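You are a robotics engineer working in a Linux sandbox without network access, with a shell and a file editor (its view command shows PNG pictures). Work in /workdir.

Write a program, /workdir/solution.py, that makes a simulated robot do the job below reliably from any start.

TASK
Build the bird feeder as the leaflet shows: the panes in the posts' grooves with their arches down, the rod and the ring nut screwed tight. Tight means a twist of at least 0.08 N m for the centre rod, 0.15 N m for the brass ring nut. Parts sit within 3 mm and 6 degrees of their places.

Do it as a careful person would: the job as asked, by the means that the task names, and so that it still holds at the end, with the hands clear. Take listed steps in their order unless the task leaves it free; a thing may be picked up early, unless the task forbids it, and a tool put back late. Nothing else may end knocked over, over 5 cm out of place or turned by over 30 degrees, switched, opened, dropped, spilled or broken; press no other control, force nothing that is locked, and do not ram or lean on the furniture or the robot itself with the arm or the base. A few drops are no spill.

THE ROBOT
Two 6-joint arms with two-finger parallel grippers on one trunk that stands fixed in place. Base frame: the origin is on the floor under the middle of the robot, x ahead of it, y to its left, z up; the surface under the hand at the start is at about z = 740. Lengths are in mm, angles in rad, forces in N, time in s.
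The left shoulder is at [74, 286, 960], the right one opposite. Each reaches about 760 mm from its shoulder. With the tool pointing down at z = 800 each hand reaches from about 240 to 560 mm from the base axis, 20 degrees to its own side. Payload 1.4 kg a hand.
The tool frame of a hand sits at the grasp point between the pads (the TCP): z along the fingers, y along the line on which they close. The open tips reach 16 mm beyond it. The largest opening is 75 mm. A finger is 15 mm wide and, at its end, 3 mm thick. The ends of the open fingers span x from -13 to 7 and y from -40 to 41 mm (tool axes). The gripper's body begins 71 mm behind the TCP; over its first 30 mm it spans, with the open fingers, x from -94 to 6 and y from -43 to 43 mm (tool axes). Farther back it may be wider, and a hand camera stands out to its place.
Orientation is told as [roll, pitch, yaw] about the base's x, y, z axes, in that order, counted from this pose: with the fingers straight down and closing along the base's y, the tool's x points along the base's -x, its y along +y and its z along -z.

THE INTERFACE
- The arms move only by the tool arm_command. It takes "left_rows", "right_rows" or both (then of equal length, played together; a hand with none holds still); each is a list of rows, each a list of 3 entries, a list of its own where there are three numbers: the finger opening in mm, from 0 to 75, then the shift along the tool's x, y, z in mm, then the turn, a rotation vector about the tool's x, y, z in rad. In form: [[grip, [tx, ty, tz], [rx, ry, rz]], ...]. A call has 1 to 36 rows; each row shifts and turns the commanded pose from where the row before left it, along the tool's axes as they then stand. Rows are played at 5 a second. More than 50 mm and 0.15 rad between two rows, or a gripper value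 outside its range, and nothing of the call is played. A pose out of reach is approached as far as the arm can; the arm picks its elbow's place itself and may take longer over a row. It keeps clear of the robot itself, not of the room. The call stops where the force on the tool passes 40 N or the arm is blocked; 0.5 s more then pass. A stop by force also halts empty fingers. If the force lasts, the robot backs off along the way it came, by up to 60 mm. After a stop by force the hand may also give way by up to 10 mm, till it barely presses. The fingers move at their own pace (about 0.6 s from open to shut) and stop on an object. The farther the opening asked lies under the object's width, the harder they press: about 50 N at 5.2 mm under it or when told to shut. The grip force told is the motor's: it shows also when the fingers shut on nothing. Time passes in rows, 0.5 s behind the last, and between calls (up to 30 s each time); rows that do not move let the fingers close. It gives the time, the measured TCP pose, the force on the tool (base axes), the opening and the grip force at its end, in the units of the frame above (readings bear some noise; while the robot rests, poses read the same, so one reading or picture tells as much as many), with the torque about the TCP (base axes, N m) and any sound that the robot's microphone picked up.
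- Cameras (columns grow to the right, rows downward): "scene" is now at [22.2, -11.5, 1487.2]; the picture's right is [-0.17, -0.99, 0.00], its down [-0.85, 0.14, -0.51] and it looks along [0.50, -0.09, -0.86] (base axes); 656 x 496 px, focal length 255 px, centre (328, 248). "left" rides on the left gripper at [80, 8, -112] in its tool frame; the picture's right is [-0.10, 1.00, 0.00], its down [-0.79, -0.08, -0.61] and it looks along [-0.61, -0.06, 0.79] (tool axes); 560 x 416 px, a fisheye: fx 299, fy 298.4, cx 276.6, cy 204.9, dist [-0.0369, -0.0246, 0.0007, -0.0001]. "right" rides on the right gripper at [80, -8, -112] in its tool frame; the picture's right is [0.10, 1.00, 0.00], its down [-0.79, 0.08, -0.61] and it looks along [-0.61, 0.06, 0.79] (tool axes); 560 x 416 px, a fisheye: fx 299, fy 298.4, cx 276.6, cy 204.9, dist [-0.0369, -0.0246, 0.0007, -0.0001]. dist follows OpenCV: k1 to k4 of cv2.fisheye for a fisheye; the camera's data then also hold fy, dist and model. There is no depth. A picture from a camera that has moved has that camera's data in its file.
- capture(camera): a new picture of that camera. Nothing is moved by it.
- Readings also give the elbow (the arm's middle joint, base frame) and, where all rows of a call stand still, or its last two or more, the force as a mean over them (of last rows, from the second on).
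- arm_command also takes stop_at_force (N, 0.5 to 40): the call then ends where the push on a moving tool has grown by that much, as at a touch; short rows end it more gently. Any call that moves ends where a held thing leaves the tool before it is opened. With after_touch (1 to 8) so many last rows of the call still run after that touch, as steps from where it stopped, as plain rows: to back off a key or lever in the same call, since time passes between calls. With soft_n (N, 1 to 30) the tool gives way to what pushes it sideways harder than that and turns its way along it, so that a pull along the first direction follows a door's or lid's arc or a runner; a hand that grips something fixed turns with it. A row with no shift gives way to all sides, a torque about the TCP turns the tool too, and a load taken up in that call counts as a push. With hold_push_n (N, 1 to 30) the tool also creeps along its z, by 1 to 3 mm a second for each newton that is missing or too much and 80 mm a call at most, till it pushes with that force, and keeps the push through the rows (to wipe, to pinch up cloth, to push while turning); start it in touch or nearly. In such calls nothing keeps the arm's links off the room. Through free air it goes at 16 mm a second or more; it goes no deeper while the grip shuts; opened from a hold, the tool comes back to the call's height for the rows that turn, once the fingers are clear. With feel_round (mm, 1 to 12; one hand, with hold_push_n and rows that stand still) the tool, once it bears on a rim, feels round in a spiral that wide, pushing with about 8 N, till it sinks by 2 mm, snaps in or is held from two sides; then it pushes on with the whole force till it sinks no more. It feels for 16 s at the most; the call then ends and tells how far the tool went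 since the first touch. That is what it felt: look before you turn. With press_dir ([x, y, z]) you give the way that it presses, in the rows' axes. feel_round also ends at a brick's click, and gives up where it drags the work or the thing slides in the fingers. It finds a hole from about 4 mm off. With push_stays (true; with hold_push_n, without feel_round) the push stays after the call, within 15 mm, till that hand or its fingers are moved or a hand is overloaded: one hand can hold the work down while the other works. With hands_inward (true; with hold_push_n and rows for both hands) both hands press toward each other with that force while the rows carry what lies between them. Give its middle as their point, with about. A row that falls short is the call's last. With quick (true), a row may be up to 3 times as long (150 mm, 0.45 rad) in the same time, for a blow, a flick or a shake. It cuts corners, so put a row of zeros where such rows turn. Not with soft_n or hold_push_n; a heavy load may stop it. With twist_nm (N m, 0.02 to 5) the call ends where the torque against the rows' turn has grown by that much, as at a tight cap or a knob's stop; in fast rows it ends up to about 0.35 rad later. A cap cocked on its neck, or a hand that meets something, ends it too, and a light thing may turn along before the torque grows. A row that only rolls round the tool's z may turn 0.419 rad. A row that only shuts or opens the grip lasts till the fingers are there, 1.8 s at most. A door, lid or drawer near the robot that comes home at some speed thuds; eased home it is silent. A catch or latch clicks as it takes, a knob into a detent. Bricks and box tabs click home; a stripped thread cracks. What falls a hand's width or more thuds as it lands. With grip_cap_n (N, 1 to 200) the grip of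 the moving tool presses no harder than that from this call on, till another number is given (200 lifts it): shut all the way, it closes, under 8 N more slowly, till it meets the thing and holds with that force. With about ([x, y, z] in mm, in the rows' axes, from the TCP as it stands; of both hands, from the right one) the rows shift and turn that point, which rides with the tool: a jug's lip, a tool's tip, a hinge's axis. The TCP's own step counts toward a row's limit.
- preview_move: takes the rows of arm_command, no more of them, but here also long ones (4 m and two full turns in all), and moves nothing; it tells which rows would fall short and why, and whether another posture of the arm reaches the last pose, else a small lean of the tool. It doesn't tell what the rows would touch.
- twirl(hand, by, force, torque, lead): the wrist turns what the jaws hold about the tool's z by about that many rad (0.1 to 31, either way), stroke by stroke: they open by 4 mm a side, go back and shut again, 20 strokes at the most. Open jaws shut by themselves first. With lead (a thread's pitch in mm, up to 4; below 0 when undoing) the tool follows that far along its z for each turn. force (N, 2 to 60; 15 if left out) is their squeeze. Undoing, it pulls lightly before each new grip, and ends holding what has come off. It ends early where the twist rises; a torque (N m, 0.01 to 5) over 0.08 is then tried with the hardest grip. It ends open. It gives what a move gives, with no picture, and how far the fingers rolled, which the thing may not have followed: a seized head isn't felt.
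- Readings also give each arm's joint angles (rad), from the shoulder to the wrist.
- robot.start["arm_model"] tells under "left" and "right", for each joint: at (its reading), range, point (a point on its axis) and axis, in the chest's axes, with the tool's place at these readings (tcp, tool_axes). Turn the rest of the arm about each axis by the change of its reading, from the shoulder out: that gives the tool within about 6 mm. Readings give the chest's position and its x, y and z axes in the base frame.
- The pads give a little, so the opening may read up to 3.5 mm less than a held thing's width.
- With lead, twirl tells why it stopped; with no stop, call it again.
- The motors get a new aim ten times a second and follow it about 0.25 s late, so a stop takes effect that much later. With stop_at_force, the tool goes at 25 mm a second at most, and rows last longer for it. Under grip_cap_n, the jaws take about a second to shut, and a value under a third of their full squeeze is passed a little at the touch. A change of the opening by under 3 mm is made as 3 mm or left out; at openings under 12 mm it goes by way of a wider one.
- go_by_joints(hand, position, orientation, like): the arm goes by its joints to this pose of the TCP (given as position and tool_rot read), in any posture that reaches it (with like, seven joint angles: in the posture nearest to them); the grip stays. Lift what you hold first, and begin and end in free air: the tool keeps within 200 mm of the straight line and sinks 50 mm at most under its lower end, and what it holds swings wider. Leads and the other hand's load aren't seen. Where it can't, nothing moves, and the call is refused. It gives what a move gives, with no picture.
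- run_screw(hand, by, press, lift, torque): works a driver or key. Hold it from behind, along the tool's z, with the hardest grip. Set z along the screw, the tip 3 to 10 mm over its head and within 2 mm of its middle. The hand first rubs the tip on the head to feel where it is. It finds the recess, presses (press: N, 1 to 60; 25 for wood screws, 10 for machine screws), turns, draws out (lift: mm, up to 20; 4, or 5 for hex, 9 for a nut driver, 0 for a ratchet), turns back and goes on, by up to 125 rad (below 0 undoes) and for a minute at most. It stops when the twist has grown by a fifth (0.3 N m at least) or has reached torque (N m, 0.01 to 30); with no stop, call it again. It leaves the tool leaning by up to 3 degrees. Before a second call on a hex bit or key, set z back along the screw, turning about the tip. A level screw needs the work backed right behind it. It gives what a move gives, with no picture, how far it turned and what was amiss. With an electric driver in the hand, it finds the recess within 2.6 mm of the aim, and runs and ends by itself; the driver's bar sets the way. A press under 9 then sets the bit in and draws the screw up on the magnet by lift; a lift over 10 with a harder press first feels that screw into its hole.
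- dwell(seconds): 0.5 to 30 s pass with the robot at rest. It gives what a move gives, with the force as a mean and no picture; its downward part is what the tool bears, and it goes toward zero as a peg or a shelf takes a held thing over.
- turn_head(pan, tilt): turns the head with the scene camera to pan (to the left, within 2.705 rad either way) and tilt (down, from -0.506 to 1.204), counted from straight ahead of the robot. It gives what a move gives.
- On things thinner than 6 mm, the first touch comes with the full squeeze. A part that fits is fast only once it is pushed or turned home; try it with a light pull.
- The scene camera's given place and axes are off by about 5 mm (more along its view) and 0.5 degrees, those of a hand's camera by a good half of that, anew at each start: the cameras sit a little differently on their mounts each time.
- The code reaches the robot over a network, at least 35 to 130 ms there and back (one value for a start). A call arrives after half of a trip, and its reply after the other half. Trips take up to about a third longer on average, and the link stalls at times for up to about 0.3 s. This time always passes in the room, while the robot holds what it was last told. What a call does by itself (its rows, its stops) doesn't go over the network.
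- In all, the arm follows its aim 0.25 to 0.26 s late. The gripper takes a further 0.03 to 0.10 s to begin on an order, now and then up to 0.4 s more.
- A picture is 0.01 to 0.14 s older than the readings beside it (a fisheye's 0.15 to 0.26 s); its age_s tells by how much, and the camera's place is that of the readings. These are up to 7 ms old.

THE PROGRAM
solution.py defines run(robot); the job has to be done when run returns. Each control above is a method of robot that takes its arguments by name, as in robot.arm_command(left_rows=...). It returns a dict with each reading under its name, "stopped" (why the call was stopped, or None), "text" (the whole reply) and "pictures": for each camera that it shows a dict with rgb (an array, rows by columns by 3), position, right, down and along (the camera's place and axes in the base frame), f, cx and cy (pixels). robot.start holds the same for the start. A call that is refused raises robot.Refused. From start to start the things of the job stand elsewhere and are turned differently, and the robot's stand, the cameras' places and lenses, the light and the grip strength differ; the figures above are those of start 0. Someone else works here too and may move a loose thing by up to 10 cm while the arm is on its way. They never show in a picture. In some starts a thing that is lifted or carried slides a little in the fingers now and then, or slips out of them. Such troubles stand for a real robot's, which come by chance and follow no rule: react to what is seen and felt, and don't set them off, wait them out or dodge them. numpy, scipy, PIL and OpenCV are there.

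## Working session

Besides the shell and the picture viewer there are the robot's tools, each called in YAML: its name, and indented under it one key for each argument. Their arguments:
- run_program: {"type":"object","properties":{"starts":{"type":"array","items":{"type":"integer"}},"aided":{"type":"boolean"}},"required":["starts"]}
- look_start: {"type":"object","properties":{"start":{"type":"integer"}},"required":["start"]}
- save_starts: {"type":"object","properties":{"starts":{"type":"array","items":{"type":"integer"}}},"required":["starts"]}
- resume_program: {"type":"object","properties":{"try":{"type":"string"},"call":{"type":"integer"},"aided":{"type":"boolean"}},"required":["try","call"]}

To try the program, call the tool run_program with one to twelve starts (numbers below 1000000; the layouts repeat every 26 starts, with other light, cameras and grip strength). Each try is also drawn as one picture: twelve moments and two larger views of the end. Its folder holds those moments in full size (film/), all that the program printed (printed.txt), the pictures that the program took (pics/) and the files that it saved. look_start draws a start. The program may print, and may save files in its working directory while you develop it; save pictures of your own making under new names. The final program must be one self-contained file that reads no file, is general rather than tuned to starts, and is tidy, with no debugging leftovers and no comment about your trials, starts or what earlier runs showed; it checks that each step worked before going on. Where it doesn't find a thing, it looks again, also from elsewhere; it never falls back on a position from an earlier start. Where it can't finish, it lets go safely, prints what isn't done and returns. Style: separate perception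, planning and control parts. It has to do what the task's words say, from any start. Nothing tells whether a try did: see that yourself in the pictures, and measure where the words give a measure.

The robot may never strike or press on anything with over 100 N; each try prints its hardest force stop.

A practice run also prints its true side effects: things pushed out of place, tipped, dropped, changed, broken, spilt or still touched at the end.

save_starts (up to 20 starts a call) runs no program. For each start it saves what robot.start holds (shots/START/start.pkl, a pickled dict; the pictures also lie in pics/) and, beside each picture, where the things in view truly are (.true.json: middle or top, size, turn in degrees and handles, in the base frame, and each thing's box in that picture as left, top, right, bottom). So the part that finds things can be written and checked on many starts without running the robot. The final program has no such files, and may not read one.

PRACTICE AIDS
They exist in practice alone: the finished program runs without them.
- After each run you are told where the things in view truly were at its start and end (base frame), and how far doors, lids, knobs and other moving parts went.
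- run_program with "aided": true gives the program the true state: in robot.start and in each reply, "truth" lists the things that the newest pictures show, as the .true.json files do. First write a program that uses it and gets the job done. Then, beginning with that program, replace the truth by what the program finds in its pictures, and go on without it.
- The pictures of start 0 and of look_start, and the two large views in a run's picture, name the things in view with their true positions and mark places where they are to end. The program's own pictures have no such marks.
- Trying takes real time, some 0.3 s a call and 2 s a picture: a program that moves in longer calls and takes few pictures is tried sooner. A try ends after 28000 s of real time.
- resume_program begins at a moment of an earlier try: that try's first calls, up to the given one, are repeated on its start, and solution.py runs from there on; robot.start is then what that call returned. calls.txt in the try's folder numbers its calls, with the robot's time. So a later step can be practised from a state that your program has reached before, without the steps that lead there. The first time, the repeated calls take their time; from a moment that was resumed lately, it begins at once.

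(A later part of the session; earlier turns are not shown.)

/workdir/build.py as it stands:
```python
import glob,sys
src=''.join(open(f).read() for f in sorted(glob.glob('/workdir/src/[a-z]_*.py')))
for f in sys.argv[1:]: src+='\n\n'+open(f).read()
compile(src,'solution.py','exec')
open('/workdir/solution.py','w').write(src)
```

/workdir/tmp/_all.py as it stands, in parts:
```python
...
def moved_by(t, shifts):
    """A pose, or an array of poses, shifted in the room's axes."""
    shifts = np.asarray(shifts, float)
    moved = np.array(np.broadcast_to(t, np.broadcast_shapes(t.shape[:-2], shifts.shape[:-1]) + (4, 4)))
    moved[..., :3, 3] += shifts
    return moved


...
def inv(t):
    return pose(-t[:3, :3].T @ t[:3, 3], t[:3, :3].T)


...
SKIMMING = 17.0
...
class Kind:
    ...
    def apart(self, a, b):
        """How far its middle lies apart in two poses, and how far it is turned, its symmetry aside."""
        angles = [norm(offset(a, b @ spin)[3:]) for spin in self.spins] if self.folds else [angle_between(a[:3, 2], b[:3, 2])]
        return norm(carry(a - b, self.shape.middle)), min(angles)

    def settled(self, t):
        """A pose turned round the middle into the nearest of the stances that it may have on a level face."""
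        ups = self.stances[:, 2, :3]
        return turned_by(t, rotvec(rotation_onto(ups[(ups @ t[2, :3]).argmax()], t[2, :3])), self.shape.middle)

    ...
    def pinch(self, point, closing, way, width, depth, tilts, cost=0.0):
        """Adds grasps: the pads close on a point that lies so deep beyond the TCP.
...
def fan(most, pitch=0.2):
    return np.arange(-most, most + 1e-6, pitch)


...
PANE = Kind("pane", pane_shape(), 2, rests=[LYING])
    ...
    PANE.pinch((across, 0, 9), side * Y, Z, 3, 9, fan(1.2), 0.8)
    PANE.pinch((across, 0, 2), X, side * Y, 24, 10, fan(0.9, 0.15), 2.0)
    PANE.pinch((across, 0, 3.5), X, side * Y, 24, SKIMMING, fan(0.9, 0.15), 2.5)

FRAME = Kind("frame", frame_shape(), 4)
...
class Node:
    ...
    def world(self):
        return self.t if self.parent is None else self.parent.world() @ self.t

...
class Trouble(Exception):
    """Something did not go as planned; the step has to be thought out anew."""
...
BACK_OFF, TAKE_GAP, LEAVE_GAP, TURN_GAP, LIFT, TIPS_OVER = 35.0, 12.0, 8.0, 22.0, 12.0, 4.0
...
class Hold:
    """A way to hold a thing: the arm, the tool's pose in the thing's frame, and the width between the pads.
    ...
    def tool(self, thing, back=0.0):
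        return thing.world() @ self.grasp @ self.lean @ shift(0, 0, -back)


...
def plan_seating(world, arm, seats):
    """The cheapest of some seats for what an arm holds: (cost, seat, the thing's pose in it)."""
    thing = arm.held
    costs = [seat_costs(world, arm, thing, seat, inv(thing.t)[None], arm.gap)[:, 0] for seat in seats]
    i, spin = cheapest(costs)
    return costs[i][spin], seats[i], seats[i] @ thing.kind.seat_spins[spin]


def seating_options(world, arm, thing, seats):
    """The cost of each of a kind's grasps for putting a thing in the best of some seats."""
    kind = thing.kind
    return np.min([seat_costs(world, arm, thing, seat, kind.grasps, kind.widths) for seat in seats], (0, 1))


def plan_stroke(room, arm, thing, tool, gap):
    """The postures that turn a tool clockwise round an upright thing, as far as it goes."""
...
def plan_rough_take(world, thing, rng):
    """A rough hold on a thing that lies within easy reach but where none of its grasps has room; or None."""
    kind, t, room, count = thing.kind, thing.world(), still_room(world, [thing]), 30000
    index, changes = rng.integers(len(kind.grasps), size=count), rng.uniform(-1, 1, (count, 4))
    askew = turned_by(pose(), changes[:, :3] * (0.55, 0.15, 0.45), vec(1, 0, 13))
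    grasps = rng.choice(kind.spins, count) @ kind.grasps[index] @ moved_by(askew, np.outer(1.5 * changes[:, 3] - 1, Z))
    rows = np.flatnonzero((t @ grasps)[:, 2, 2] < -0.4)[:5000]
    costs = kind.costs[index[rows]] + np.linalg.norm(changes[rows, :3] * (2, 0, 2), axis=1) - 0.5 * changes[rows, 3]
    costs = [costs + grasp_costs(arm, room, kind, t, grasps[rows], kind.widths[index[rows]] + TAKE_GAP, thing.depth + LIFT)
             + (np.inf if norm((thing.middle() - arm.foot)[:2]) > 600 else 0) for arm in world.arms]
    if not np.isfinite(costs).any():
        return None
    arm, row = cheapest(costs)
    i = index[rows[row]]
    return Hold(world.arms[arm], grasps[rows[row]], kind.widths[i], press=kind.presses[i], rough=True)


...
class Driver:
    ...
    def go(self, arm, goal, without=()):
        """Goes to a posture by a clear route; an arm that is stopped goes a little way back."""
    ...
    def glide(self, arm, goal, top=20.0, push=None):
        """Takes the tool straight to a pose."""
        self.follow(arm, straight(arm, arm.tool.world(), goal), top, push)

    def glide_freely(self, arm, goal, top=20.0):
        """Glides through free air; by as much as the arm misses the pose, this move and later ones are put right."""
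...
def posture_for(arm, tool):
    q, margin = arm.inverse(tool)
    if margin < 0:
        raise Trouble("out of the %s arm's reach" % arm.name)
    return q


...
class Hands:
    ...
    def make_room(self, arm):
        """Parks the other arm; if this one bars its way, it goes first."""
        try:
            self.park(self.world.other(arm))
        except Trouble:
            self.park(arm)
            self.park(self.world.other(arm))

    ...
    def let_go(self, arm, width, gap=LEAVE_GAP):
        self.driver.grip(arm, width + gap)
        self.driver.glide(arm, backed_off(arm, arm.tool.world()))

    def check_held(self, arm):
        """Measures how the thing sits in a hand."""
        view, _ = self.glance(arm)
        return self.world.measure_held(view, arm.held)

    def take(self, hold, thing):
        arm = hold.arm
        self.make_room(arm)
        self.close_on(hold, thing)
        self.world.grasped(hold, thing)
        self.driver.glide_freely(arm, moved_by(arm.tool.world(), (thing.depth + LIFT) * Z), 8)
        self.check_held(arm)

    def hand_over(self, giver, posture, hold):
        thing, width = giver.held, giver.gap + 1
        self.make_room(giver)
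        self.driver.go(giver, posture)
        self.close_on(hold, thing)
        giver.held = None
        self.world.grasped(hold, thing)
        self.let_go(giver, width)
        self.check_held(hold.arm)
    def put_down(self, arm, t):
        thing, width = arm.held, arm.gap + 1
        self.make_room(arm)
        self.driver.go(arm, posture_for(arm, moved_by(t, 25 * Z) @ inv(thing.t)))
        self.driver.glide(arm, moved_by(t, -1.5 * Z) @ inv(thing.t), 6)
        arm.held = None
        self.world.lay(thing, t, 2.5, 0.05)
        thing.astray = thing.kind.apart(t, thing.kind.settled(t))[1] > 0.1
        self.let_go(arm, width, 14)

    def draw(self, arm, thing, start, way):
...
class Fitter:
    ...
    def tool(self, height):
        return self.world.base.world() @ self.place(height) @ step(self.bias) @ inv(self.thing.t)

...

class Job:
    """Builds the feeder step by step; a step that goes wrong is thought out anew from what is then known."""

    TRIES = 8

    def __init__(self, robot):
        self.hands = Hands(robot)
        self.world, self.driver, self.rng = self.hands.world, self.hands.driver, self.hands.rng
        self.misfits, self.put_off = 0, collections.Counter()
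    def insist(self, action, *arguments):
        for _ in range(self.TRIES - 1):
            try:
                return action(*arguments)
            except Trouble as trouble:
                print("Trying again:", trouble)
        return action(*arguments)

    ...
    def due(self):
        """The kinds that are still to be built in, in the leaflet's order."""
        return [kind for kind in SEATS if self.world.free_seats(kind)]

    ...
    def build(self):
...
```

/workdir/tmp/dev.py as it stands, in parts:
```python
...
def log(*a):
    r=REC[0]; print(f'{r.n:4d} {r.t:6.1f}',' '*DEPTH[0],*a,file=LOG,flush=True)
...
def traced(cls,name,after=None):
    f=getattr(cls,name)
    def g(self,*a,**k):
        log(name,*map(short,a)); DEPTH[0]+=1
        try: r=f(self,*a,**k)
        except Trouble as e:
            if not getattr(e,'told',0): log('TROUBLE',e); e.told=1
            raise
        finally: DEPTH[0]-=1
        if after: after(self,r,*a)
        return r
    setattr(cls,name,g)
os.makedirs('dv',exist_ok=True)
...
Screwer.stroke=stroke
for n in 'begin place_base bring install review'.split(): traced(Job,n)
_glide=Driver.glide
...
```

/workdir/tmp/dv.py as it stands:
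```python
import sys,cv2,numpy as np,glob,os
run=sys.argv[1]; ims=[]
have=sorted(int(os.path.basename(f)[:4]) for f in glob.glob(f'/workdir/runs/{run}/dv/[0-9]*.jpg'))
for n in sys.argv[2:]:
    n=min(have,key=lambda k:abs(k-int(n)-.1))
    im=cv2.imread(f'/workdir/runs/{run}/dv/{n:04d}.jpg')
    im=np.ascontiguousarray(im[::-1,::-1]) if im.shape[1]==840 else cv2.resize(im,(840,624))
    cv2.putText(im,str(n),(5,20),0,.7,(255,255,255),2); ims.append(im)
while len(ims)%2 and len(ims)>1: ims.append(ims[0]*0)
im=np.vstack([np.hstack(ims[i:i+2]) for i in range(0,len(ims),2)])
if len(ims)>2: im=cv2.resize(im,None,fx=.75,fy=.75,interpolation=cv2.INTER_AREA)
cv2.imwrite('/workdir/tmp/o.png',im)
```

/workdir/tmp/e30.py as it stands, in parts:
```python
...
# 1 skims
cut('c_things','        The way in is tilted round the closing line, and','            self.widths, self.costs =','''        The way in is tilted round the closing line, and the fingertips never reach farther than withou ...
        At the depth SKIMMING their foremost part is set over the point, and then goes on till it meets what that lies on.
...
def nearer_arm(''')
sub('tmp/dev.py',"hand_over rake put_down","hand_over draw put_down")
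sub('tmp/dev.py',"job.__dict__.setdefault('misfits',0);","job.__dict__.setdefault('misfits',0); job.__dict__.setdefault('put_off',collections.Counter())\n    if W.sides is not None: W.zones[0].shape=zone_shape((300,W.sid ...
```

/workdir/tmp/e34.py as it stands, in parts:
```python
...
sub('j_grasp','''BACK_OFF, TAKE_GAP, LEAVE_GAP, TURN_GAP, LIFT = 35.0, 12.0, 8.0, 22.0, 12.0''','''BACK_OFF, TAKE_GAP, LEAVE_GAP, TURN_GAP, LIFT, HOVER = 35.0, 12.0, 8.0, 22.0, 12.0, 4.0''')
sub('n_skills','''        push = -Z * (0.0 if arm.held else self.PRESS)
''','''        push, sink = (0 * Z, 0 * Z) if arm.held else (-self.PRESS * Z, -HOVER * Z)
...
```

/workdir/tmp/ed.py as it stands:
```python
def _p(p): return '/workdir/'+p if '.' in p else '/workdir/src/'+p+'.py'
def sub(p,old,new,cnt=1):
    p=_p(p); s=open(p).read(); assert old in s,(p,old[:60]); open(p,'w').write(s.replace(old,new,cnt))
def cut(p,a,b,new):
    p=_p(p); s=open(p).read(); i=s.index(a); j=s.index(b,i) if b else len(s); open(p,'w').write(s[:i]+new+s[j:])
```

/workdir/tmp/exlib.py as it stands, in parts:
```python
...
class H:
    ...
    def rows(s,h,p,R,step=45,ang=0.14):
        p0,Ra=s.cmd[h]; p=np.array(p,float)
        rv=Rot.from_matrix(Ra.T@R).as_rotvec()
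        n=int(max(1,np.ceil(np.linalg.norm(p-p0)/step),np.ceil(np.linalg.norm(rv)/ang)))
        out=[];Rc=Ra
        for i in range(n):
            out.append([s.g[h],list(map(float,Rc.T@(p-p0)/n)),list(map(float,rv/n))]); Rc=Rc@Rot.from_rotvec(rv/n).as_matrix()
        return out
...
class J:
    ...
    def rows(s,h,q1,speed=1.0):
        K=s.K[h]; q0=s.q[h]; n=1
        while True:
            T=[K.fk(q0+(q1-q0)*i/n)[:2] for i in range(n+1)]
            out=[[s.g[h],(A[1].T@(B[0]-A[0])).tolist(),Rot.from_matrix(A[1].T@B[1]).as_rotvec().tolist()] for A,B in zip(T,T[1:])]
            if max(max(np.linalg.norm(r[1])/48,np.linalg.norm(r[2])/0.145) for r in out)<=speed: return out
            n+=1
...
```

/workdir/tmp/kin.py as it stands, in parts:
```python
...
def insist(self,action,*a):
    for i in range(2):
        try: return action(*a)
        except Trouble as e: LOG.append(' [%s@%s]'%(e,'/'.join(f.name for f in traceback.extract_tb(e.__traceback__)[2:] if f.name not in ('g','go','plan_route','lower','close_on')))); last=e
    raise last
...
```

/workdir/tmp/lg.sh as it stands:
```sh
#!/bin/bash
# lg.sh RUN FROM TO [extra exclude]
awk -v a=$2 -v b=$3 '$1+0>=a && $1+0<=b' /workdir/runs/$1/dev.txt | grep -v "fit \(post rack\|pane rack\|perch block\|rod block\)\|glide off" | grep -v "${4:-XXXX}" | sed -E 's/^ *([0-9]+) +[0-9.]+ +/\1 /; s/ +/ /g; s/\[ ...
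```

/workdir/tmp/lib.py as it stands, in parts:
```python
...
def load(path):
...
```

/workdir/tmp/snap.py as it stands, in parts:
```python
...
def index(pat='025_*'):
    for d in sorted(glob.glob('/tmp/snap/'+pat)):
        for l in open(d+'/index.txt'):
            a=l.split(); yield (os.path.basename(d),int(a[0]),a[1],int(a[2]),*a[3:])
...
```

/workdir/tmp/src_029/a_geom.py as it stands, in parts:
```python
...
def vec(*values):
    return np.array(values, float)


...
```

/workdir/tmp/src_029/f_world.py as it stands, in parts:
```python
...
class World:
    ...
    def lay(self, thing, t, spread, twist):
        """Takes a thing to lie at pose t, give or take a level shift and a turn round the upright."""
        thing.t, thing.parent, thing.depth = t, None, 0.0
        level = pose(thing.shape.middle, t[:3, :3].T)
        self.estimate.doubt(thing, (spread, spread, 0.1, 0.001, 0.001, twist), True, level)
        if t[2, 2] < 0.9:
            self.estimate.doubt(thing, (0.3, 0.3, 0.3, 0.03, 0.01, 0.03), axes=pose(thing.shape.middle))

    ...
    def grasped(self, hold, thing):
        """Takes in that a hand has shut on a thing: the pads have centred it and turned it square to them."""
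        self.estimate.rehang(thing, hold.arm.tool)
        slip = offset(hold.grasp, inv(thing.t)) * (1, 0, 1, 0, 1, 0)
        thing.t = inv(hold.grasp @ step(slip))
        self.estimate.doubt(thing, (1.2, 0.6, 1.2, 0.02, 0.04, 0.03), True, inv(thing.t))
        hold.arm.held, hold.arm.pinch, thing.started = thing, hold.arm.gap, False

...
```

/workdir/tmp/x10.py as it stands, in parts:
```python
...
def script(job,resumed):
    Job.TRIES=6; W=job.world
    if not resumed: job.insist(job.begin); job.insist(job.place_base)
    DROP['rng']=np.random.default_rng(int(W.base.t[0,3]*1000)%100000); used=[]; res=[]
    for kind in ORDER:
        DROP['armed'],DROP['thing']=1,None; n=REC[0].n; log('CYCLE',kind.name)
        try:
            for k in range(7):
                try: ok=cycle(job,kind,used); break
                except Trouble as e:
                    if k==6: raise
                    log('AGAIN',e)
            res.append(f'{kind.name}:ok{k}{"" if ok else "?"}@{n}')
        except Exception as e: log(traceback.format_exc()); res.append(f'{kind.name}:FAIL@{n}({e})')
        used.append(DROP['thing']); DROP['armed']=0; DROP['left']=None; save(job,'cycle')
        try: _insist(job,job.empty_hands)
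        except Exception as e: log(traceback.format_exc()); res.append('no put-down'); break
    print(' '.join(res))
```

```bash
cd /workdir/tmp; cat > e40.py <<'E'
from ed import *
sub('c_things','''    PANE.pinch((across, 0, 2), X, side * Y, 24, 10, fan(0.9, 0.15), 2.0)
    PANE.pinch((across, 0, 3.5), X, side * Y, 24, SKIMMING, fan(0.9, 0.15), 2.5)
''','''    for tilts, extra in ((np.linspace(-0.9, 0, 7), 2.0), (vec(0.15), 3.0)):  # Fingers that point into the arch ride up it.
        PANE.pinch((across, 0, 2), X, side * Y, 24, 10, side * tilts, extra)
        PANE.pinch((across, 0, 3.5), X, side * Y, 24, SKIMMING, side * tilts, extra + 0.5)
''')
sub('j_grasp','index, changes = rng.integers(len(kind.grasps), size=count), rng','index, changes = rng.choice(np.flatnonzero(kind.presses == 0), count), rng')
sub('j_grasp','''    i = index[rows[row]]
    return Hold(world.arms[arm], grasps[rows[row]], kind.widths[i], press=kind.presses[i], rough=True)''','''    return Hold(world.arms[arm], grasps[rows[row]], kind.widths[index[rows[row]]], rough=True)''')
E
python3 e40.py; grep -n "def vec" -A3 ../src/a_geom.py; ./lg.sh 031_start12 740 770 "fit base" | head -50; cat ../src/h_lost.py
```

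```text
33:def vec(*values):
34-    return np.array(values, float)
35-
36-
743 LIKELY pane 5 shots share 0.87 merit 293 lead 194 [584 -310 793] [0.01 -0.05 1 ]
743 bring pane ([0 45 25])
743 take right[31 -0 65]z[-0.36 0 -0.93] pane
743 close_on right[31 -0 65]z[-0.36 0 -0.93] pane
745 fit pane R n74 sh0.80/0.73 su6 d[-0.1 0.1 0.2][-49 -3 2]
749 grip (0,200.00) right tcp[582.3 -279.9 809.4] gap3.4 F 53.7 M 0.0 -0.6 spring 0.04
752 fit pane R n17 sh0.74/0.77 su4 d[-0.9 2 0.5][40 16 7]
752 fit pane R n17 sh0.74/0.77 su4 d[-0.9 2 0.5][40 16 7]
753 AGAIN the right arm stopped: stopped in row 4 (right hand): the force on the tool passed its limit at 40 N (the read
753 bring pane ([0 45 25])
755 AGAIN the right arm stopped: stopped in row 6 (right hand): the force on the tool passed its limit at 40 N (the read
755 bring pane ([0 45 25])
757 AGAIN the right arm stopped: stopped in row 5 (right hand): the force on the tool passed its limit at 40 N (the read
757 bring pane ([0 45 25])
758 AGAIN the right arm stopped: stopped in row 4 (right hand): the force on the tool passed its limit at 40 N (the read
758 bring pane ([0 45 25])
760 AGAIN the right arm stopped: stopped in row 6 (right hand): the force on the tool passed its limit at 40 N (the read
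760 bring pane ([0 45 25])
762 Traceback (most recent call last):
762 CHECKPOINT cycle
762 put_down right [604.8 187.7 744.9]
763 TROUBLE the right arm stopped: stopped in row 4 (right hand): the force on the tool passed its limit at 40 N (the re
763 put_down right [585.4 166.7 744.9]
765 TROUBLE the right arm stopped: stopped in row 6 (right hand): the force on the tool passed its limit at 40 N (the re
765 put_down right [619.1 148.8 744.9]
766 TROUBLE the right arm stopped: stopped in row 6 (right hand): the force on the tool passed its limit at 40 N (the re
766 put_down right [585.3 115.8 744.9]
769 let_go right 11.90 14
770 grip (25.90) right tcp[515.7 124 766.7] gap26.0 F 0.3 M 0.03 -0.01 spring 0.02


# ======================================================================================================================
# Perception: finding a thing in any pose, from several views
# ======================================================================================================================

class Shot(Patches):
    """A view kept as it was taken, with the spots of a thing's colour that nothing known accounts for.

    Shiny things take on other colours; their spots are those that look like neither the tables nor wood.
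    """

    CELL, FAR, UNSEEN = 2, 10.0, 0.3
    ON_WOOD = {**COLOURS, "red": (-43, -5, 0.33, 9, -9, 9), "copper": (-53, -10, 0.55, 9, -9, 9),
               "brass": (-105, -66, 0.5, 9, -9, 9)}
    BACKGROUND = {"table": (-236, -195, 0.13, 0.39, -9, 9), "wood": (-82, -25, 0.17, 9, -9, 9),
                  "shade": (-270, 90, 0, 0.39, -9, -1.2)}
    UNLIKE = {"red": ("wood", "glass", "green"), "copper": ("wood", "glass", "green"), "brass": ("wood", "glass", "green"),
              "yellow": ("wood", "glass", "green"), "wood": ("glass", "green")}

    def __init__(self, world, view, thing):
        pixels = np.stack(np.meshgrid(*(np.arange(0, n, self.CELL) for n in view.size)), -1)
        super().__init__(world, view, view.on_level(pixels, TABLE))
        colour, x, y = thing.shape.colour, self.points[..., 0], self.points[..., 1]
        others = [(other, min(world.unsure(other, view.node), 6)) for other in world.things if other is not thing]
        alike = [pair for pair in others if pair[0].shape.colour not in self.UNLIKE.get(colour, ["wood"])]
        self.hide([(zone, 0) for zone in world.zones] + alike)
        self.seen &= (y > world.sides[0] - VERGE) & (y < world.sides[1] - 8) & (x > 0) & (x < 850)
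        if colour in ("steel", "blue"):
            grey = np.clip(100 * self.light + 128, 0, 255).astype(np.uint8)
            verge = (y < world.sides[0] + 15) & (cv2.absdiff(grey, cv2.medianBlur(grey, 35)) < 15)
            mask = self.seen & ~np.any([verge] + [self.mask(name, self.BACKGROUND) for name in self.BACKGROUND], 0)
            mask = cv2.morphologyEx(mask.view(np.uint8), cv2.MORPH_OPEN, disc(1))
        else:
            mask = self.mask(colour, self.ON_WOOD)
        self.hide([pair for pair in others if pair not in alike and pair[0].shape.colour != "wood"])
        self.spots = pixels[mask > 0].astype(float)
        self.misses = self.CELL * np.minimum(cv2.distanceTransform(1 - mask, cv2.DIST_L2, 3), self.FAR / self.CELL)
        self.misses[~self.seen] *= self.UNSEEN
        self.view = copy.copy(view)
        self.view.node = Node(view.node.world())
        self.blinds = [Node(node.world(), None, node.shape) for node in world.blinds() if node is not thing]

    def miss(self, pixels):
        """How far some places in the picture are from the spots; what is out of sight counts for less."""
        column, row = np.moveaxis(np.clip(pixels + 1, 0, self.view.size - 1).astype(int) // self.CELL, -1, 0)
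        return self.misses[row, column]


class Silhouettes:
    """Finds the poses of a kind of thing whose silhouettes best cover the spots of several shots, and nothing else."""

    def __init__(self, shots, kind, rng):
        self.shots, self.kind, self.rng, self.samples, clouds = shots, kind, rng, [], []
        self.beads, self.spacing = spread_out(kind.shape.beads[:, :3], 80)
        for shot in shots:
            spots = rng.permutation(shot.spots)[:400]
            points = shot.view.on_level(spots[:, None], TABLE + np.arange(2, TIP + 50, 4)[:, None])
            costs = sum(other.miss(other.view.project(points)) for other in shots) + rng.uniform(0, 1, points.shape[:2])
            weights = np.exp(-costs.min(1) / 4) * len(shot.spots) / max(len(spots), 1)
            clouds.append(np.c_[points[np.arange(len(spots)), costs.argmin(1)], weights])
            self.samples.append((spots[self.draw(weights, 50)] if len(spots) else np.zeros((1, 2)), weights.sum()))
        self.cloud = np.vstack(clouds)

    def draw(self, weights, count):
        return self.rng.choice(len(weights), count, p=weights / weights.sum())

    def costs(self, poses):
        points = self.beads @ poses[:, :3, :3].transpose(0, 2, 1) + poses[:, None, :3, 3]
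        costs, most = np.maximum(TABLE - points[..., 2].min(1) - 1, 0), max(amount for _, amount in self.samples)
        for shot, (spots, amount) in zip(self.shots, self.samples):
            pixels, spots = shot.view.project(points).astype(np.float32), spots.astype(np.float32)
            squares = ((pixels ** 2).sum(2, keepdims=True) - 2 * pixels @ spots.T).min(1) + (spots ** 2).sum(1)
            slack = 0.7 * self.spacing * shot.view.focal[0] / np.linalg.norm(points.mean(1) - shot.eye, axis=1)
            bare = np.clip(np.sqrt(np.abs(squares)) - slack[:, None], 0, Shot.FAR).mean(1)
            costs += shot.miss(pixels).mean(1) + bare * amount / (amount + 0.2 * most + 1e-9)
        return costs

    def guesses(self, count):
        """Poses round the clusters of the cloud: a half turned anyhow, the others upright or at rest."""
        shape, points, weights = self.kind.shape, self.cloud[:, :3], self.cloud[:, 3]
        middles = points[self.draw(weights, count)]
        for share in (1.0, 0.5):
            near = (cdist(middles, points) < 1.2 * shape.radius) * weights + 1e-12
            middles += (near @ points / near.sum(1, keepdims=True) - middles) * (self.rng.random((count, 1)) < share)
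        poses = self.rng.choice(spins(72), count) @ self.rng.choice(self.kind.stances, count)
        poses[::2, :3, :3] = Rotation.from_quat(self.rng.normal(size=(len(poses[::2]), 4))).as_matrix()
        poses[:, :3, 3] = middles - poses[:, :3, :3] @ self.beads.mean(0)
        return poses

    def best(self):
        """The best poses that differ, by trying ever smaller changes on ever fewer."""
        if not len(self.cloud):
            return []
        middle, poses = self.beads.mean(0), self.guesses(3000)
        levers = np.sqrt((cross((self.beads - middle)[:, None], np.eye(3)) ** 2).sum(2).mean(0))
        costs = self.costs(poses)
        for count, size in zip(np.geomspace(80, 8, 24).astype(int), np.geomspace(6, 0.6, 24)):
            poses = poses[self.distinct(poses, costs, count, 4 + size)]
            changes = self.rng.normal(0, size, (len(poses), 1000 // count, 6))
            changes *= self.rng.random(changes.shape) < 0.6
            changes[:, 0] = 0
            trials = moved_by(turned_by(poses[:, None], changes[..., 3:] / levers, middle), changes[..., :3])
            costs = self.costs(trials.reshape(-1, 4, 4)).reshape(trials.shape[:2])
            poses, costs = trials[np.arange(len(poses)), costs.argmin(1)], costs.min(1)
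        return [poses[i] for i in self.distinct(poses, costs, 4, 3) if costs[i] < costs.min() + 4]

    def distinct(self, poses, costs, count, apart):
        """The cheapest of some poses, without those that fill the same space as a cheaper one."""
        chosen, filled = [], []
        for i in np.argsort(costs):
            points = carry(poses[i], self.beads)
            if all(cdist(points[:12], other).min(1).max() > apart + 0.5 * self.spacing for other in filled):
                chosen.append(i)
                filled.append(points)
            if len(chosen) == count:
                break
        return chosen


def spread_out(points, count):
    """So many of some points that lie far apart, the farthest first, and how far apart the last ones are."""
    chosen, gaps = [], np.linalg.norm(points - points.mean(0), axis=1)
    while len(chosen) < count and gaps.max() > 0:
        chosen.append(points[gaps.argmax()])
        spacing, gaps = gaps.max(), np.minimum(gaps if len(chosen) > 1 else np.inf, cdist(points, chosen[-1:])[:, 0])
    return np.array(chosen), spacing


def fit_in_shots(shots, shape, t):
    """Fits a shape to the edges in several shots: how much they speak for it, the share of its edges seen, the pose."""
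    double = Node(t, None, shape)
    weight = np.diag(vec(3, 3, 3, *[min(5 / shape.radius, 0.2)] * 2, 0.15) ** -2.0)
    for reach in (9, 6, 4, 3, 2):
        traces = [Trace(shot.view, double, shot.blinds + [double]) for shot in shots]
        for trace in traces:
            trace.search(reach)
        adjust(traces, Belief(double, np.linalg.inv(weight)), max(reach, 1.3), 3)
    hits, count = sum(trace.hits().sum() for trace in traces), sum(len(trace.points) for trace in traces)
    return hits - count / 2 + 50 * sum(trace.fair_share() for trace in traces), hits / (count + 20), double.t


def likely_poses(world, shots, thing, rng):
    """The poses that suit several shots best and in which a thing rests on something: [(merit, share seen, pose)].

    The frame and the washer are the same either way up.
    """
    kind, room = thing.kind, still_room(world, [thing])
    places = [holder.world() @ t for t, holder in niches(world, thing, 300)]

    def trial(start):
        reverse = kind in (FRAME, WASHER) and start[2, 2] < 0
        merit, share, t = fit_in_shots(shots, kind.shape, start @ kind.twins[1] if reverse else start)
        housed = any(np.less(kind.apart(place, t), (12, 0.3)).all() for place in places)
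        gap = 0 if housed else room.gaps_over_table(kind.shape, t[None])[0]
        return merit - 5 * outlines.costs(t[None])[0] - 8 * max(abs(gap + 2) - 4, 0) + 3 * t[2, 2], share, t

    outlines = Silhouettes(shots, kind, rng)
    trials = [trial(start) for t in outlines.best() for start in (t, kind.settled(t))]
    trials += [trial(t) for t in [thing.world()] + places]
    best = max(trials, key=first)
    if best[1] > 0.25:
        trials += [trial(best[2] @ twin) for twin in kind.twins]
    return sorted(trials, key=first, reverse=True)


def take_to_lie(world, thing, t):
    """Takes a thing to be at a pose that was found for it: in a niche, at rest on the table, or lying anyhow."""
    kind, room, level = thing.kind, still_room(world, [thing]), thing.kind.settled(t)
    thing.t, thing.parent, thing.astray = t, None, False
    for place, holder in niches(world, thing, 10):
        if np.less(kind.apart(holder.world() @ place, t), (3, 0.1)).all():
            return put(world, thing, place, holder, 0)
    level = shift(0, 0, TABLE) @ kind.resting(level)
    if np.less(kind.apart(level, t), (4, 0.1)).all():
        world.lay(thing, level, 1.5, 0.02)
    else:
        world.estimate.doubt(thing, (1.5, 1.5, 1.5, 0.02, 0.02, 0.03), True, pose(kind.shape.middle))
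    rises = np.arange(0, 45, 4)
    thing.depth = rises[np.argmax(np.minimum(room.gaps(kind.shape, moved_by(thing.t, np.outer(rises, Z))), 3))]


def recover(world, shots, thing, rng):
    """Takes a thing to be where several shots show it, if they do; gives the lead of that pose over others, or None."""
    trials = likely_poses(world, shots, thing, rng)
    if trials[0][1] < 0.38:
        return None
    merit, _, t = trials[0]
    take_to_lie(world, thing, t)
    return merit - max([other for other, _, each in trials if np.greater(thing.kind.apart(t, each), (6, 0.3)).any()],
                       default=0)
```

```bash
cd /workdir/tmp; OMP_NUM_THREADS=1 python3 - <<'E'
from lib import *
L=load('031_start12')
for i in range(748,770):
    n,a,r=L[i][:3]
    if 'right_position' in r: print(i+1,n,len(a.get('right_rows',[])),np.round(r['right_position']),np.round(r['right_force']),np.round(r['right_joint angles'],2),r['right_finger_gap'],(r.get('stopped') or '')[:20])
print(L[752][2]['text'][:900])
E
OMP_NUM_THREADS=1 python3 dv.py 031_start12 745 752
```

```text
749 arm_command 4 [ 581. -284.  808.] [-1.  0.  0.] [0.06 1.06 0.   0.9  1.1  1.93 1.56] 16.5 
750 arm_command 1 [ 580. -285.  808.] [3. 0. 1.] [0.06 1.06 0.   0.89 1.11 1.93 1.56] 3.4 
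751 arm_command 6 [ 579. -283.  811.] [ -3.  -2. -12.] [0.06 1.1  0.   0.81 1.18 1.92 1.57] 2.8 
752 arm_command 6 [ 579. -283.  813.] [  4.  -2. -15.] [0.06 1.1  0.   0.79 1.2  1.92 1.57] 2.5 
754 arm_command 33 [ 579. -283.  811.] [ 4. -2. -2.] [0.06 1.07 0.   0.87 1.13 1.91 1.56] 2.8 stopped in row 4 (ri
755 arm_command 34 [ 580. -284.  811.] [ 5. -2.  0.] [0.06 0.97 0.   1.06 0.96 1.9  1.55] 6.2 stopped in row 6 (ri
756 arm_command 2 [ 578. -283.  811.] [-0. -1. -4.] [0.06 1.05 0.   0.91 1.1  1.9  1.56] 3.4 
757 arm_command 33 [ 580. -284.  812.] [5. 0. 1.] [0.05 0.98 0.   1.05 0.97 1.9  1.55] 5.9 stopped in row 5 (ri
758 arm_command 1 [ 577. -283.  812.] [ 5. -1. -6.] [0.06 1.03 0.   0.94 1.09 1.9  1.56] 3.6 
759 arm_command 32 [ 580. -284.  812.] [7. 0. 1.] [0.05 0.98 0.   1.03 0.99 1.9  1.55] 5.6 stopped in row 4 (ri
760 arm_command 36 [ 580. -284.  813.] [ 6. -1. -0.] [0.05 0.92 0.   1.16 0.86 1.89 1.55] 8.4 stopped in row 6 (ri
761 arm_command 2 [ 578. -284.  813.] [ 4. -1. -2.] [0.05 0.96 0.   1.07 0.96 1.89 1.55] 6.2 
762 arm_command 35 [ 580. -285.  814.] [ 6. -1.  0.] [0.05 0.91 0.   1.18 0.85 1.88 1.54] 8.4 stopped in row 5 (ri
763 arm_command 1 [ 578. -284.  815.] [18. -1. -5.] [0.05 0.95 0.   1.09 0.95 1.88 1.55] 6.4 
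764 arm_command 36 [ 580. -285.  815.] [ 5. -1. -0.] [0.04 0.91 0.   1.18 0.85 1.88 1.54] 8.4 stopped in row 4 (ri
765 arm_command 36 [ 580. -285.  815.] [ 6. -0. -0.] [0.04 0.85 0.   1.28 0.74 1.88 1.55] 10.9 stopped in row 6 (ri
766 arm_command 1 [ 579. -285.  816.] [ 9. -0. -3.] [0.04 0.89 0.   1.2  0.83 1.87 1.55] 9.0 
767 arm_command 36 [ 580. -286.  816.] [ 6. -1.  1.] [0.04 0.85 0.   1.28 0.74 1.87 1.55] 10.9 stopped in row 6 (ri
768 arm_command 36 [570.  89. 826.] [ 0.  1. -1.] [ 0.9   1.47  0.    0.56  0.18  2.56 -0.86] 2.2 
769 arm_command 6 [527. 121. 791.] [-1. -1. -1.] [ 1.    1.54  0.    0.58  0.13  2.61 -1.01] 2.2 
770 arm_command 6 [526. 124. 768.] [-1. -2.  1.] [ 1.    1.66  0.    0.45  0.13  2.62 -1.02] 2.2 
taken
```

View /workdir/tmp/o.png

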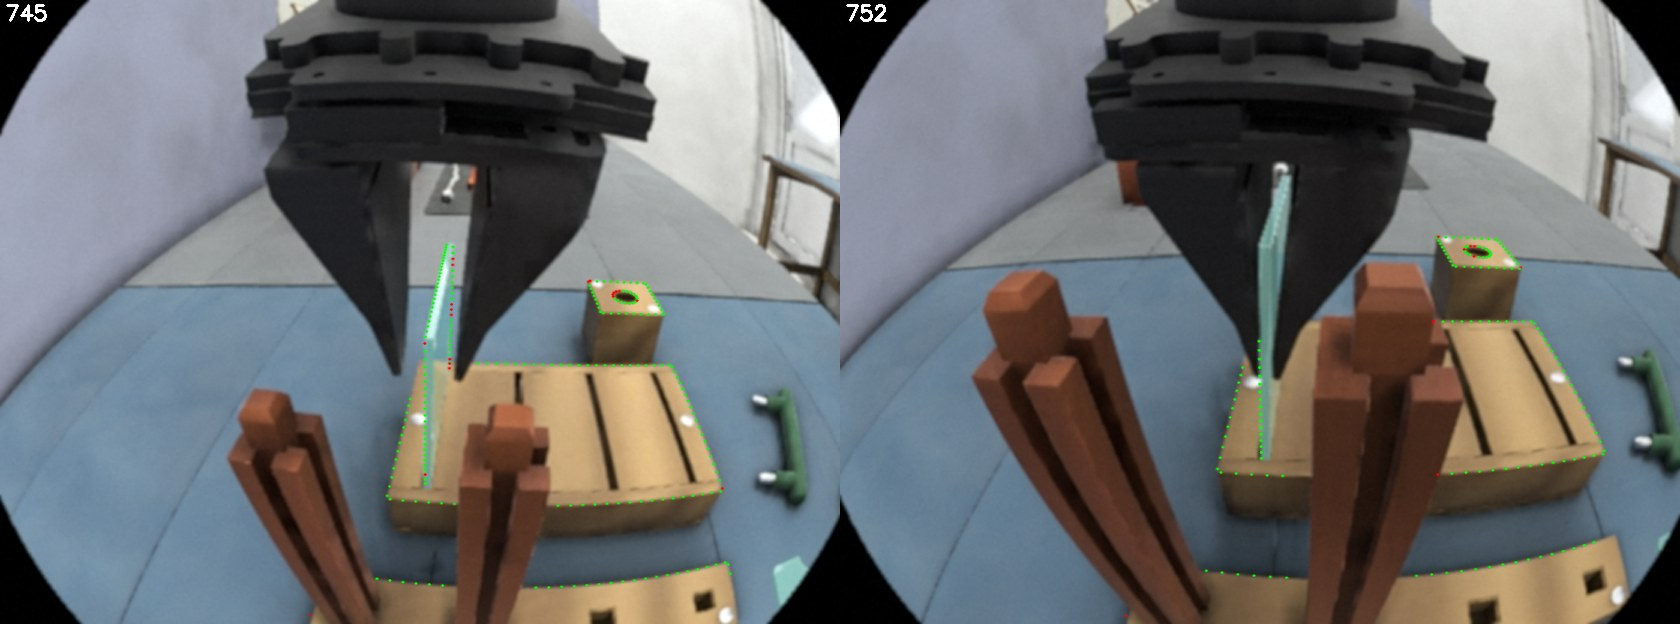

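```bash
cd /workdir; grep -n "def put" -A16 src/g_find.py; grep -n "def niches" -A14 src/g_find.py; sed -n 1,230p src/f_world.py | grep -n "def grasped" -A22; cd tmp;  OMP_NUM_THREADS=1 python3 - <<'E'
from lib import *
L=load('031_start12')
for i in (750,751): print(np.round(np.sum([r[1] for r in L[i][1]['right_rows']],0),1))
E
```

```text
213:def put(world, thing, t, holder, spread):
214-    """Takes a thing to be at a candidate's place."""
215-    if holder:
216-        world.stand(thing, holder, t, STOCK[holder.kind][1] if holder.kind in STOCK else thing.kind.entry)
217-    else:
218-        world.lay(thing, t, spread, 0.01 + 4 / max(thing.shape.radius, 20))
219-
220-
221-WANTED = {POST_RACK: 1, PANE_RACK: 1, BASE: 1, PERCH_BLOCK: 1, FRAME: 1, ROD_BLOCK: 1, ROOF: 1, CONE: 1, PERCH: 4,
222-          CUP: 2, WASHER: 1, NUT: 1, ROD: 1, POST: 4, PANE: 4}
223-
224-
225-def missing(world):
226-    """The kinds of which too few are known; what comes in a holder counts only once that is known."""
227-    awaited = [STOCK[holder][0] for holder in STOCK if not world.of_kind(holder)]
228-    return [kind for kind, count in WANTED.items() if len(world.of_kind(kind)) < count and kind not in awaited]
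229-
203:def niches(world, thing, reach):
204-    """The free places near a thing, in holders or on the base, that are made for its kind: [(pose, holder)]."""
205-    places = [(seat, world.base) for seat in SEATS.get(thing.kind, ()) if world.of_kind(BASE)]
206-    places += [(t, holder) for holder in world.of_kind(*STOCK) if STOCK[holder.kind][0] is thing.kind
207-               for t in STOCK[holder.kind][2]]
208-    taken = [other.world()[:3, 3] for other in world.of_kind(thing.kind) if other is not thing]
209-    return [(t, holder) for t, holder in places for at in [(holder.world() @ t)[:3, 3]]
210-            if norm((at - thing.middle())[:2]) < reach and all(norm(at - other) > 15 for other in taken)]
211-
212-
213-def put(world, thing, t, holder, spread):
214-    """Takes a thing to be at a candidate's place."""
215-    if holder:
216-        world.stand(thing, holder, t, STOCK[holder.kind][1] if holder.kind in STOCK else thing.kind.entry)
217-    else:
104:    def grasped(self, hold, thing):
105-        """Takes in that a hand has shut on a thing: the pads have centred it and turned it square to them."""
106-        self.estimate.rehang(thing, hold.arm.tool)
107-        slip = offset(hold.grasp, inv(thing.t)) * (1, 0, 1, 0, 1, 0)
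108-        thing.t = inv(hold.grasp @ step(slip))
109-        self.estimate.doubt(thing, (1.2, 0.6, 1.2, 0.02, 0.04, 0.03), True, inv(thing.t))
110-        hold.arm.held, hold.arm.pinch, thing.started = thing, hold.arm.gap, False
111-
112-    def free_seats(self, kind):
113-        return [seat for seat in SEATS[kind] if not any(thing.seat is seat for thing in self.things)]
114-
115-    def misfit(self, thing, seat):
116-        """How far the middle of a thing is from where it belongs in a seat, and how far it leans."""
117-        t = inv(seat) @ relative(thing, self.base)
118-        return carry(t, thing.shape.middle) - thing.shape.middle, angle_between(t[:3, 2], Z)
119-
120-    def sits(self, thing, seat):
121-        way, lean = self.misfit(thing, seat)
122-        return norm(way) < 2.7 and lean < 0.09 and thing.kind.apart(self.base.world() @ seat, thing.world())[1] < 0.3
123-
124-    def unsure(self, node, reference=None):
125-        """How far a node may be from where it is thought to be."""
126-        return math.sqrt(np.linalg.eigvalsh(self.estimate.spread(node, reference)[:3, :3])[-1])
[-14.2   4.7 -40.2]
[ -8.5   1.8 -21.9]
```

```bash
cd /workdir/tmp; cat > e41.py <<'E'
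from ed import *
sub('n_skills','''        self.world.grasped(hold, thing)
        self.driver.glide_freely(arm, moved_by(arm.tool.world(), (thing.depth + LIFT) * Z), 8)
        self.check_held(arm)
''','''        self.world.grasped(hold, thing)
        low = arm.tool.world()
        high = moved_by(low, (thing.depth + LIFT) * Z)
        if thing.depth > 15:
            self.driver.glide(arm, high, 8)
            if (arm.tool.world() - low)[2, 3] < thing.depth - 12:
                self.driver.glide(arm, low, 8)
                self.release(arm, thing.world(), True)
                raise Trouble("the %s is stuck" % thing.name)
        self.driver.glide_freely(arm, high, 8)
        self.check_held(arm)
''')
sub('n_skills','''        thing, width = arm.held, arm.gap + 1
        self.make_room(arm)
        self.driver.go(arm, posture_for(arm, moved_by(t, 25 * Z) @ inv(thing.t)))
        self.driver.glide(arm, moved_by(t, -1.5 * Z) @ inv(thing.t), 6)
        arm.held = None
        self.world.lay(thing, t, 2.5, 0.05)
        thing.astray = thing.kind.apart(t, thing.kind.settled(t))[1] > 0.1
        self.let_go(arm, width, 14)
''','''        thing = arm.held
        self.make_room(arm)
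        self.driver.go(arm, posture_for(arm, moved_by(t, 25 * Z) @ inv(thing.t)))
        self.driver.glide(arm, moved_by(t, -1.5 * Z) @ inv(thing.t), 6)
        self.release(arm, t, thing.kind.apart(t, thing.kind.settled(t))[1] > 0.1)

    def release(self, arm, t, astray):
        """Leaves what a hand holds at a pose; astray tells that it may not stay so."""
        thing, arm.held = arm.held, None
        self.world.lay(thing, t, 2.5, 0.05)
        thing.astray = astray
        self.let_go(arm, arm.gap + 1, 14)
''')
sub('h_lost','    if trials[0][1] < 0.38:','    if trials[0][1] < 0.38 or trials[0][0] < 0:')
sub('p_job','''            except Trouble as trouble:
                print("Trying again:", trouble)''','''            except MISHAPS as trouble:
                print("Trying again:", trouble)''')
sub('p_job','''    except Trouble as trouble:
        print("Stopped''','''    except MISHAPS as trouble:
        print("Stopped''')
sub('p_job','''    except Trouble as trouble:
        print("The hands''','''    except MISHAPS as trouble:
        print("The hands''')
sub('p_job','''class Job:''','''MISHAPS = (Trouble, ValueError, LookupError, ArithmeticError, TypeError, AttributeError)


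class Job:''')
E
python3 e41.py; sed -n 60,103p ../src/f_world.py; cat rec.py; grep -h LIKELY ../runs/03*_*/dev.txt ../runs/029*/dev.txt | awk '$4>=5 || 1' | grep -E " [58] shots" | grep -E "merit -?[0-9] |merit -|merit [12][0-9] " | cut -c1-110 | head -30
```

```text
            return View(picture, self.head_camera)
        return View(picture, (self.left if name == "left" else self.right).camera)

    def other(self, arm):
        return self.left if arm is self.right else self.right

    def holder(self, thing):
        return next((arm for arm in self.arms if arm.held is thing), None)

    def of_kind(self, *kinds):
        return [thing for thing in self.things if thing.kind in kinds]

    @property
    def base(self):
        return self.of_kind(BASE)[0]

    def lay(self, thing, t, spread, twist):
        """Takes a thing to lie at pose t, give or take a level shift and a turn round the upright."""
        thing.t, thing.parent, thing.depth = t, None, 0.0
        level = pose(thing.shape.middle, t[:3, :3].T)
        self.estimate.doubt(thing, (spread, spread, 0.1, 0.001, 0.001, twist), True, level)
        if t[2, 2] < 0.9:
            self.estimate.doubt(thing, (0.3, 0.3, 0.3, 0.03, 0.01, 0.03), axes=pose(thing.shape.middle))

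    def lose(self, thing):
        """Takes a thing to have fallen straight down till it met something."""
        for arm in self.arms:
            arm.held = None if arm.held is thing else arm.held
        falls = moved_by(thing.world(), np.outer(np.arange(0, thing.middle()[2] - TABLE + 8, 4), -Z))
        gaps = still_room(self, [thing]).gaps_over_table(thing.shape, falls)
        self.lay(thing, falls[np.argmax(gaps < -2)], 40.0, 1.0)
        thing.astray = True
        self.knocks.append(thing.middle())

    def forget(self, thing):
        self.things.remove(thing)
        self.refuted.append((thing.kind, thing.middle()))

    def stand(self, thing, holder, t, depth, lean=0.02):
        """Takes a thing to stand in a holder, with some play; a post stands upright on its shoulder."""
        thing.t, thing.parent, thing.depth = t, holder, depth
        lean, twist = (0.002, 0.06) if thing.kind is POST and holder.kind is BASE else (lean, 0.03)
        self.estimate.doubt(thing, (0.7, 0.7, 0.4, lean, lean, twist), True)

# ---- development recorder
import pickle,time,os,zlib
np.set_printoptions(precision=2,suppress=True,linewidth=200)
class Recorder:
    def __init__(s,robot):
        s.r=robot; s.start=robot.start; s.Refused=robot.Refused; s.f=open('log.pkl','wb'); s.n=0; s.tag=''; s.t=0; s.wait=0
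        s.put(('start',{},robot.start,''))
    def put(s,x):
        r=dict(x[2]); r['pictures']={k:{**p,'rgb':cv2.imencode('.png',p['rgb'])[1]} for k,p in r.get('pictures',{}).items()}
        pickle.dump((x[0],x[1],r,x[3]),s.f); s.f.flush()
    def __getattr__(s,name):
        def call(**kw):
            t=time.time(); r=getattr(s.r,name)(**kw); s.wait+=time.time()-t; s.n+=1; s.t=r.get('time',s.t); s.put((name,kw,r,s.tag)); return r
        return call
  73  157.2     LIKELY rod 5 shots share 0.43 merit -91 lead 56 [ 406. -344.  878.] [ 0.04 -0.01 -1.  ]
  94  215.0      LIKELY rod 5 shots share 0.36 merit -127 lead 2 [ 423. -322.  786.] [-0.01  1.   -0.01]
 100  236.8      LIKELY rod 8 shots share 0.35 merit -167 lead 3 [ 421. -289.  779.] [0.26 0.96 0.04]
 114  272.9      LIKELY rod 5 shots share 0.31 merit -71 lead 10 [ 475. -341.  829.] [ 0.29 -0.04  0.96]
 114  272.9      LIKELY rod 5 shots share 0.36 merit -59 lead 9 [ 474. -340.  829.] [-0.27  0.14  0.95]
 138  330.8      LIKELY rod 5 shots share 0.62 merit -4 lead 24 [430. 150. 751.] [0.   1.   0.02]
 292  713.5     LIKELY pane 5 shots share 0.43 merit 21 lead 2 [ 332. -130.  749.] [ 0.09  0.99 -0.09]
 514 1093.7     LIKELY pane 5 shots share 0.47 merit 27 lead 72 [226. 470. 744.] [-0.01 -1.    0.01]
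 350  820.5     LIKELY pane 5 shots share 0.40 merit -17 lead 6 [ 540. -396.  769.] [-0.48 -0.86 -0.14]
 935 2067.9     LIKELY frame 5 shots share 0.18 merit -320 lead 0 [296. -14. 937.] [-0.71 -0.49  0.5 ]
 941 2080.1     LIKELY frame 8 shots share 0.17 merit -326 lead 47 [261. -43. 937.] [-0.98  0.16  0.08]
 250  585.1     LIKELY pane 5 shots share 0.23 merit -80 lead 19 [ 225. -391.  787.] [0.36 0.83 0.44]
 256  601.0     LIKELY pane 8 shots share 0.40 merit -124 lead 3 [ 173. -411.  762.] [-0.1   0.9   0.42]
 274  650.6      LIKELY pane 5 shots share 0.15 merit -146 lead 30 [ 140. -469.  751.] [-0.29  0.96 -0.  ]
 280  665.3      LIKELY pane 8 shots share 0.14 merit -244 lead 24 [ 165. -447.  788.] [-0.97  0.16 -0.2 ]
 304  710.4      LIKELY pane 5 shots share 0.45 merit -2 lead 55 [ 183. -490.  742.] [-0.01 -1.   -0.01]
 374  866.2     LIKELY pane 5 shots share 0.39 merit -72 lead 28 [ 349. -112.  801.] [ 0.12 -0.2   0.97]
 393  910.1      LIKELY pane 5 shots share 0.16 merit -289 lead 10 [608. 612. 803.] [-0.34  0.92  0.19]
 399  924.5      LIKELY pane 8 shots share 0.33 merit -338 lead 7 [432.  26. 965.] [ 0.09 -0.93 -0.35]
 818 1947.0     LIKELY cup 5 shots share 0.22 merit -300 lead 11 [332.  51. 769.] [0.23 0.27 0.93]
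 824 1964.9     LIKELY cup 8 shots share 0.20 merit -418 lead 49 [335.  49. 767.] [0.07 0.04 1.  ]
1009 2364.1     LIKELY rod 5 shots share 0.39 merit -123 lead 4 [ 405. -400.  759.] [ 0.   -1.   -0.02]
1015 2384.9     LIKELY rod 8 shots share 0.34 merit -199 lead 35 [ 400. -407.  764.] [-0.9   0.37  0.22]
1029 2422.1      LIKELY rod 5 shots share 0.41 merit -101 lead 55 [ 402. -408.  760.] [-0.02  0.99 -0.14]
1043 2466.0      LIKELY rod 5 shots share 0.44 merit -112 lead 1 [ 404. -412.  743.] [-0.03 -1.    0.04]
1049 2482.3      LIKELY rod 8 shots share 0.51 merit -36 lead 135 [ 404. -406.  742.] [ 0.06 -1.   -0.  ]
1078 2559.0      LIKELY rod 5 shots share 0.44 merit -25 lead 103 [ 451. -477.  751.] [-0.21  0.97  0.07]
1088 2591.3      LIKELY rod 5 shots share 0.47 merit -21 lead 10 [ 448. -473.  748.] [-0.01  1.    0.03]
1104 2643.6      LIKELY rod 5 shots share 0.56 merit -23 lead 13 [ 466. -478.  748.] [-0.26  0.97  0.02]
 585 1399.3     LIKELY frame 5 shots share 0.08 merit -296 lead 16 [ 243. -116.  967.] [-0.61  0.8   0.03]
```

```bash
cd /workdir/tmp; cat > e42.py <<'E'
from ed import *
sub('h_lost','trials[0][0] < 0:','trials[0][0] < -30:')
sub('tmp/dev.py','''            raise
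        finally: DEPTH[0]-=1''','''            raise
        except Exception as e:
            if not getattr(e,'told',0): log('BUG',traceback.format_exc()); print('BUG',repr(e)); e.told=1
            raise
        finally: DEPTH[0]-=1''')
sub('tmp/dev.py',"'begin place_base bring install review'","'begin place_base bring install review advance'")
E
python3 e42.py; cat > x7.py <<'E'
def print(*a,**k):
    import builtins
    if 'file' in k: return builtins.print(*a,**k)
    s=' '.join(map(str,a)); log('SAY',s); builtins.print(s[:90])
def script(job,resumed):
    if not resumed: return job.build()
    while job.due(): job.insist(job.advance)
E
grep -n "advance" dev.py; cd ..; python3 build.py tmp/rec.py tmp/dev.py tmp/x7.py; cd tmp; OMP_NUM_THREADS=1 timeout 500 python3 kin.py 5 | tail -5
```

```text
76:    n=sum(t.seat is not None for t in self.world.things); k=self.due()[:1] if action.__name__=='advance' else a
104:for n in 'begin place_base bring install review advance'.split(): traced(Job,n)
5 OK   framLv percRv cupRv drag site[336.  30.  90.] rodR coneR cupR cupL postR postR postR(blind) postR paneR paneR paneR paneR framL percR> percR> percR> percR> roofL washL nutL | sim 1015 cpu 69
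```

```bash
cd /workdir; sed -i 's/^    setattr(cls,name,g)/    g.__name__=name; setattr(cls,name,g)/' tmp/dev.py; python3 build.py tmp/rec.py tmp/dev.py tmp/x7.py; df -h /workdir | tail -1; du -sh runs
```

```text
/dev/vda        252G  7.7G   74G  10% /
4.0G	runs
```

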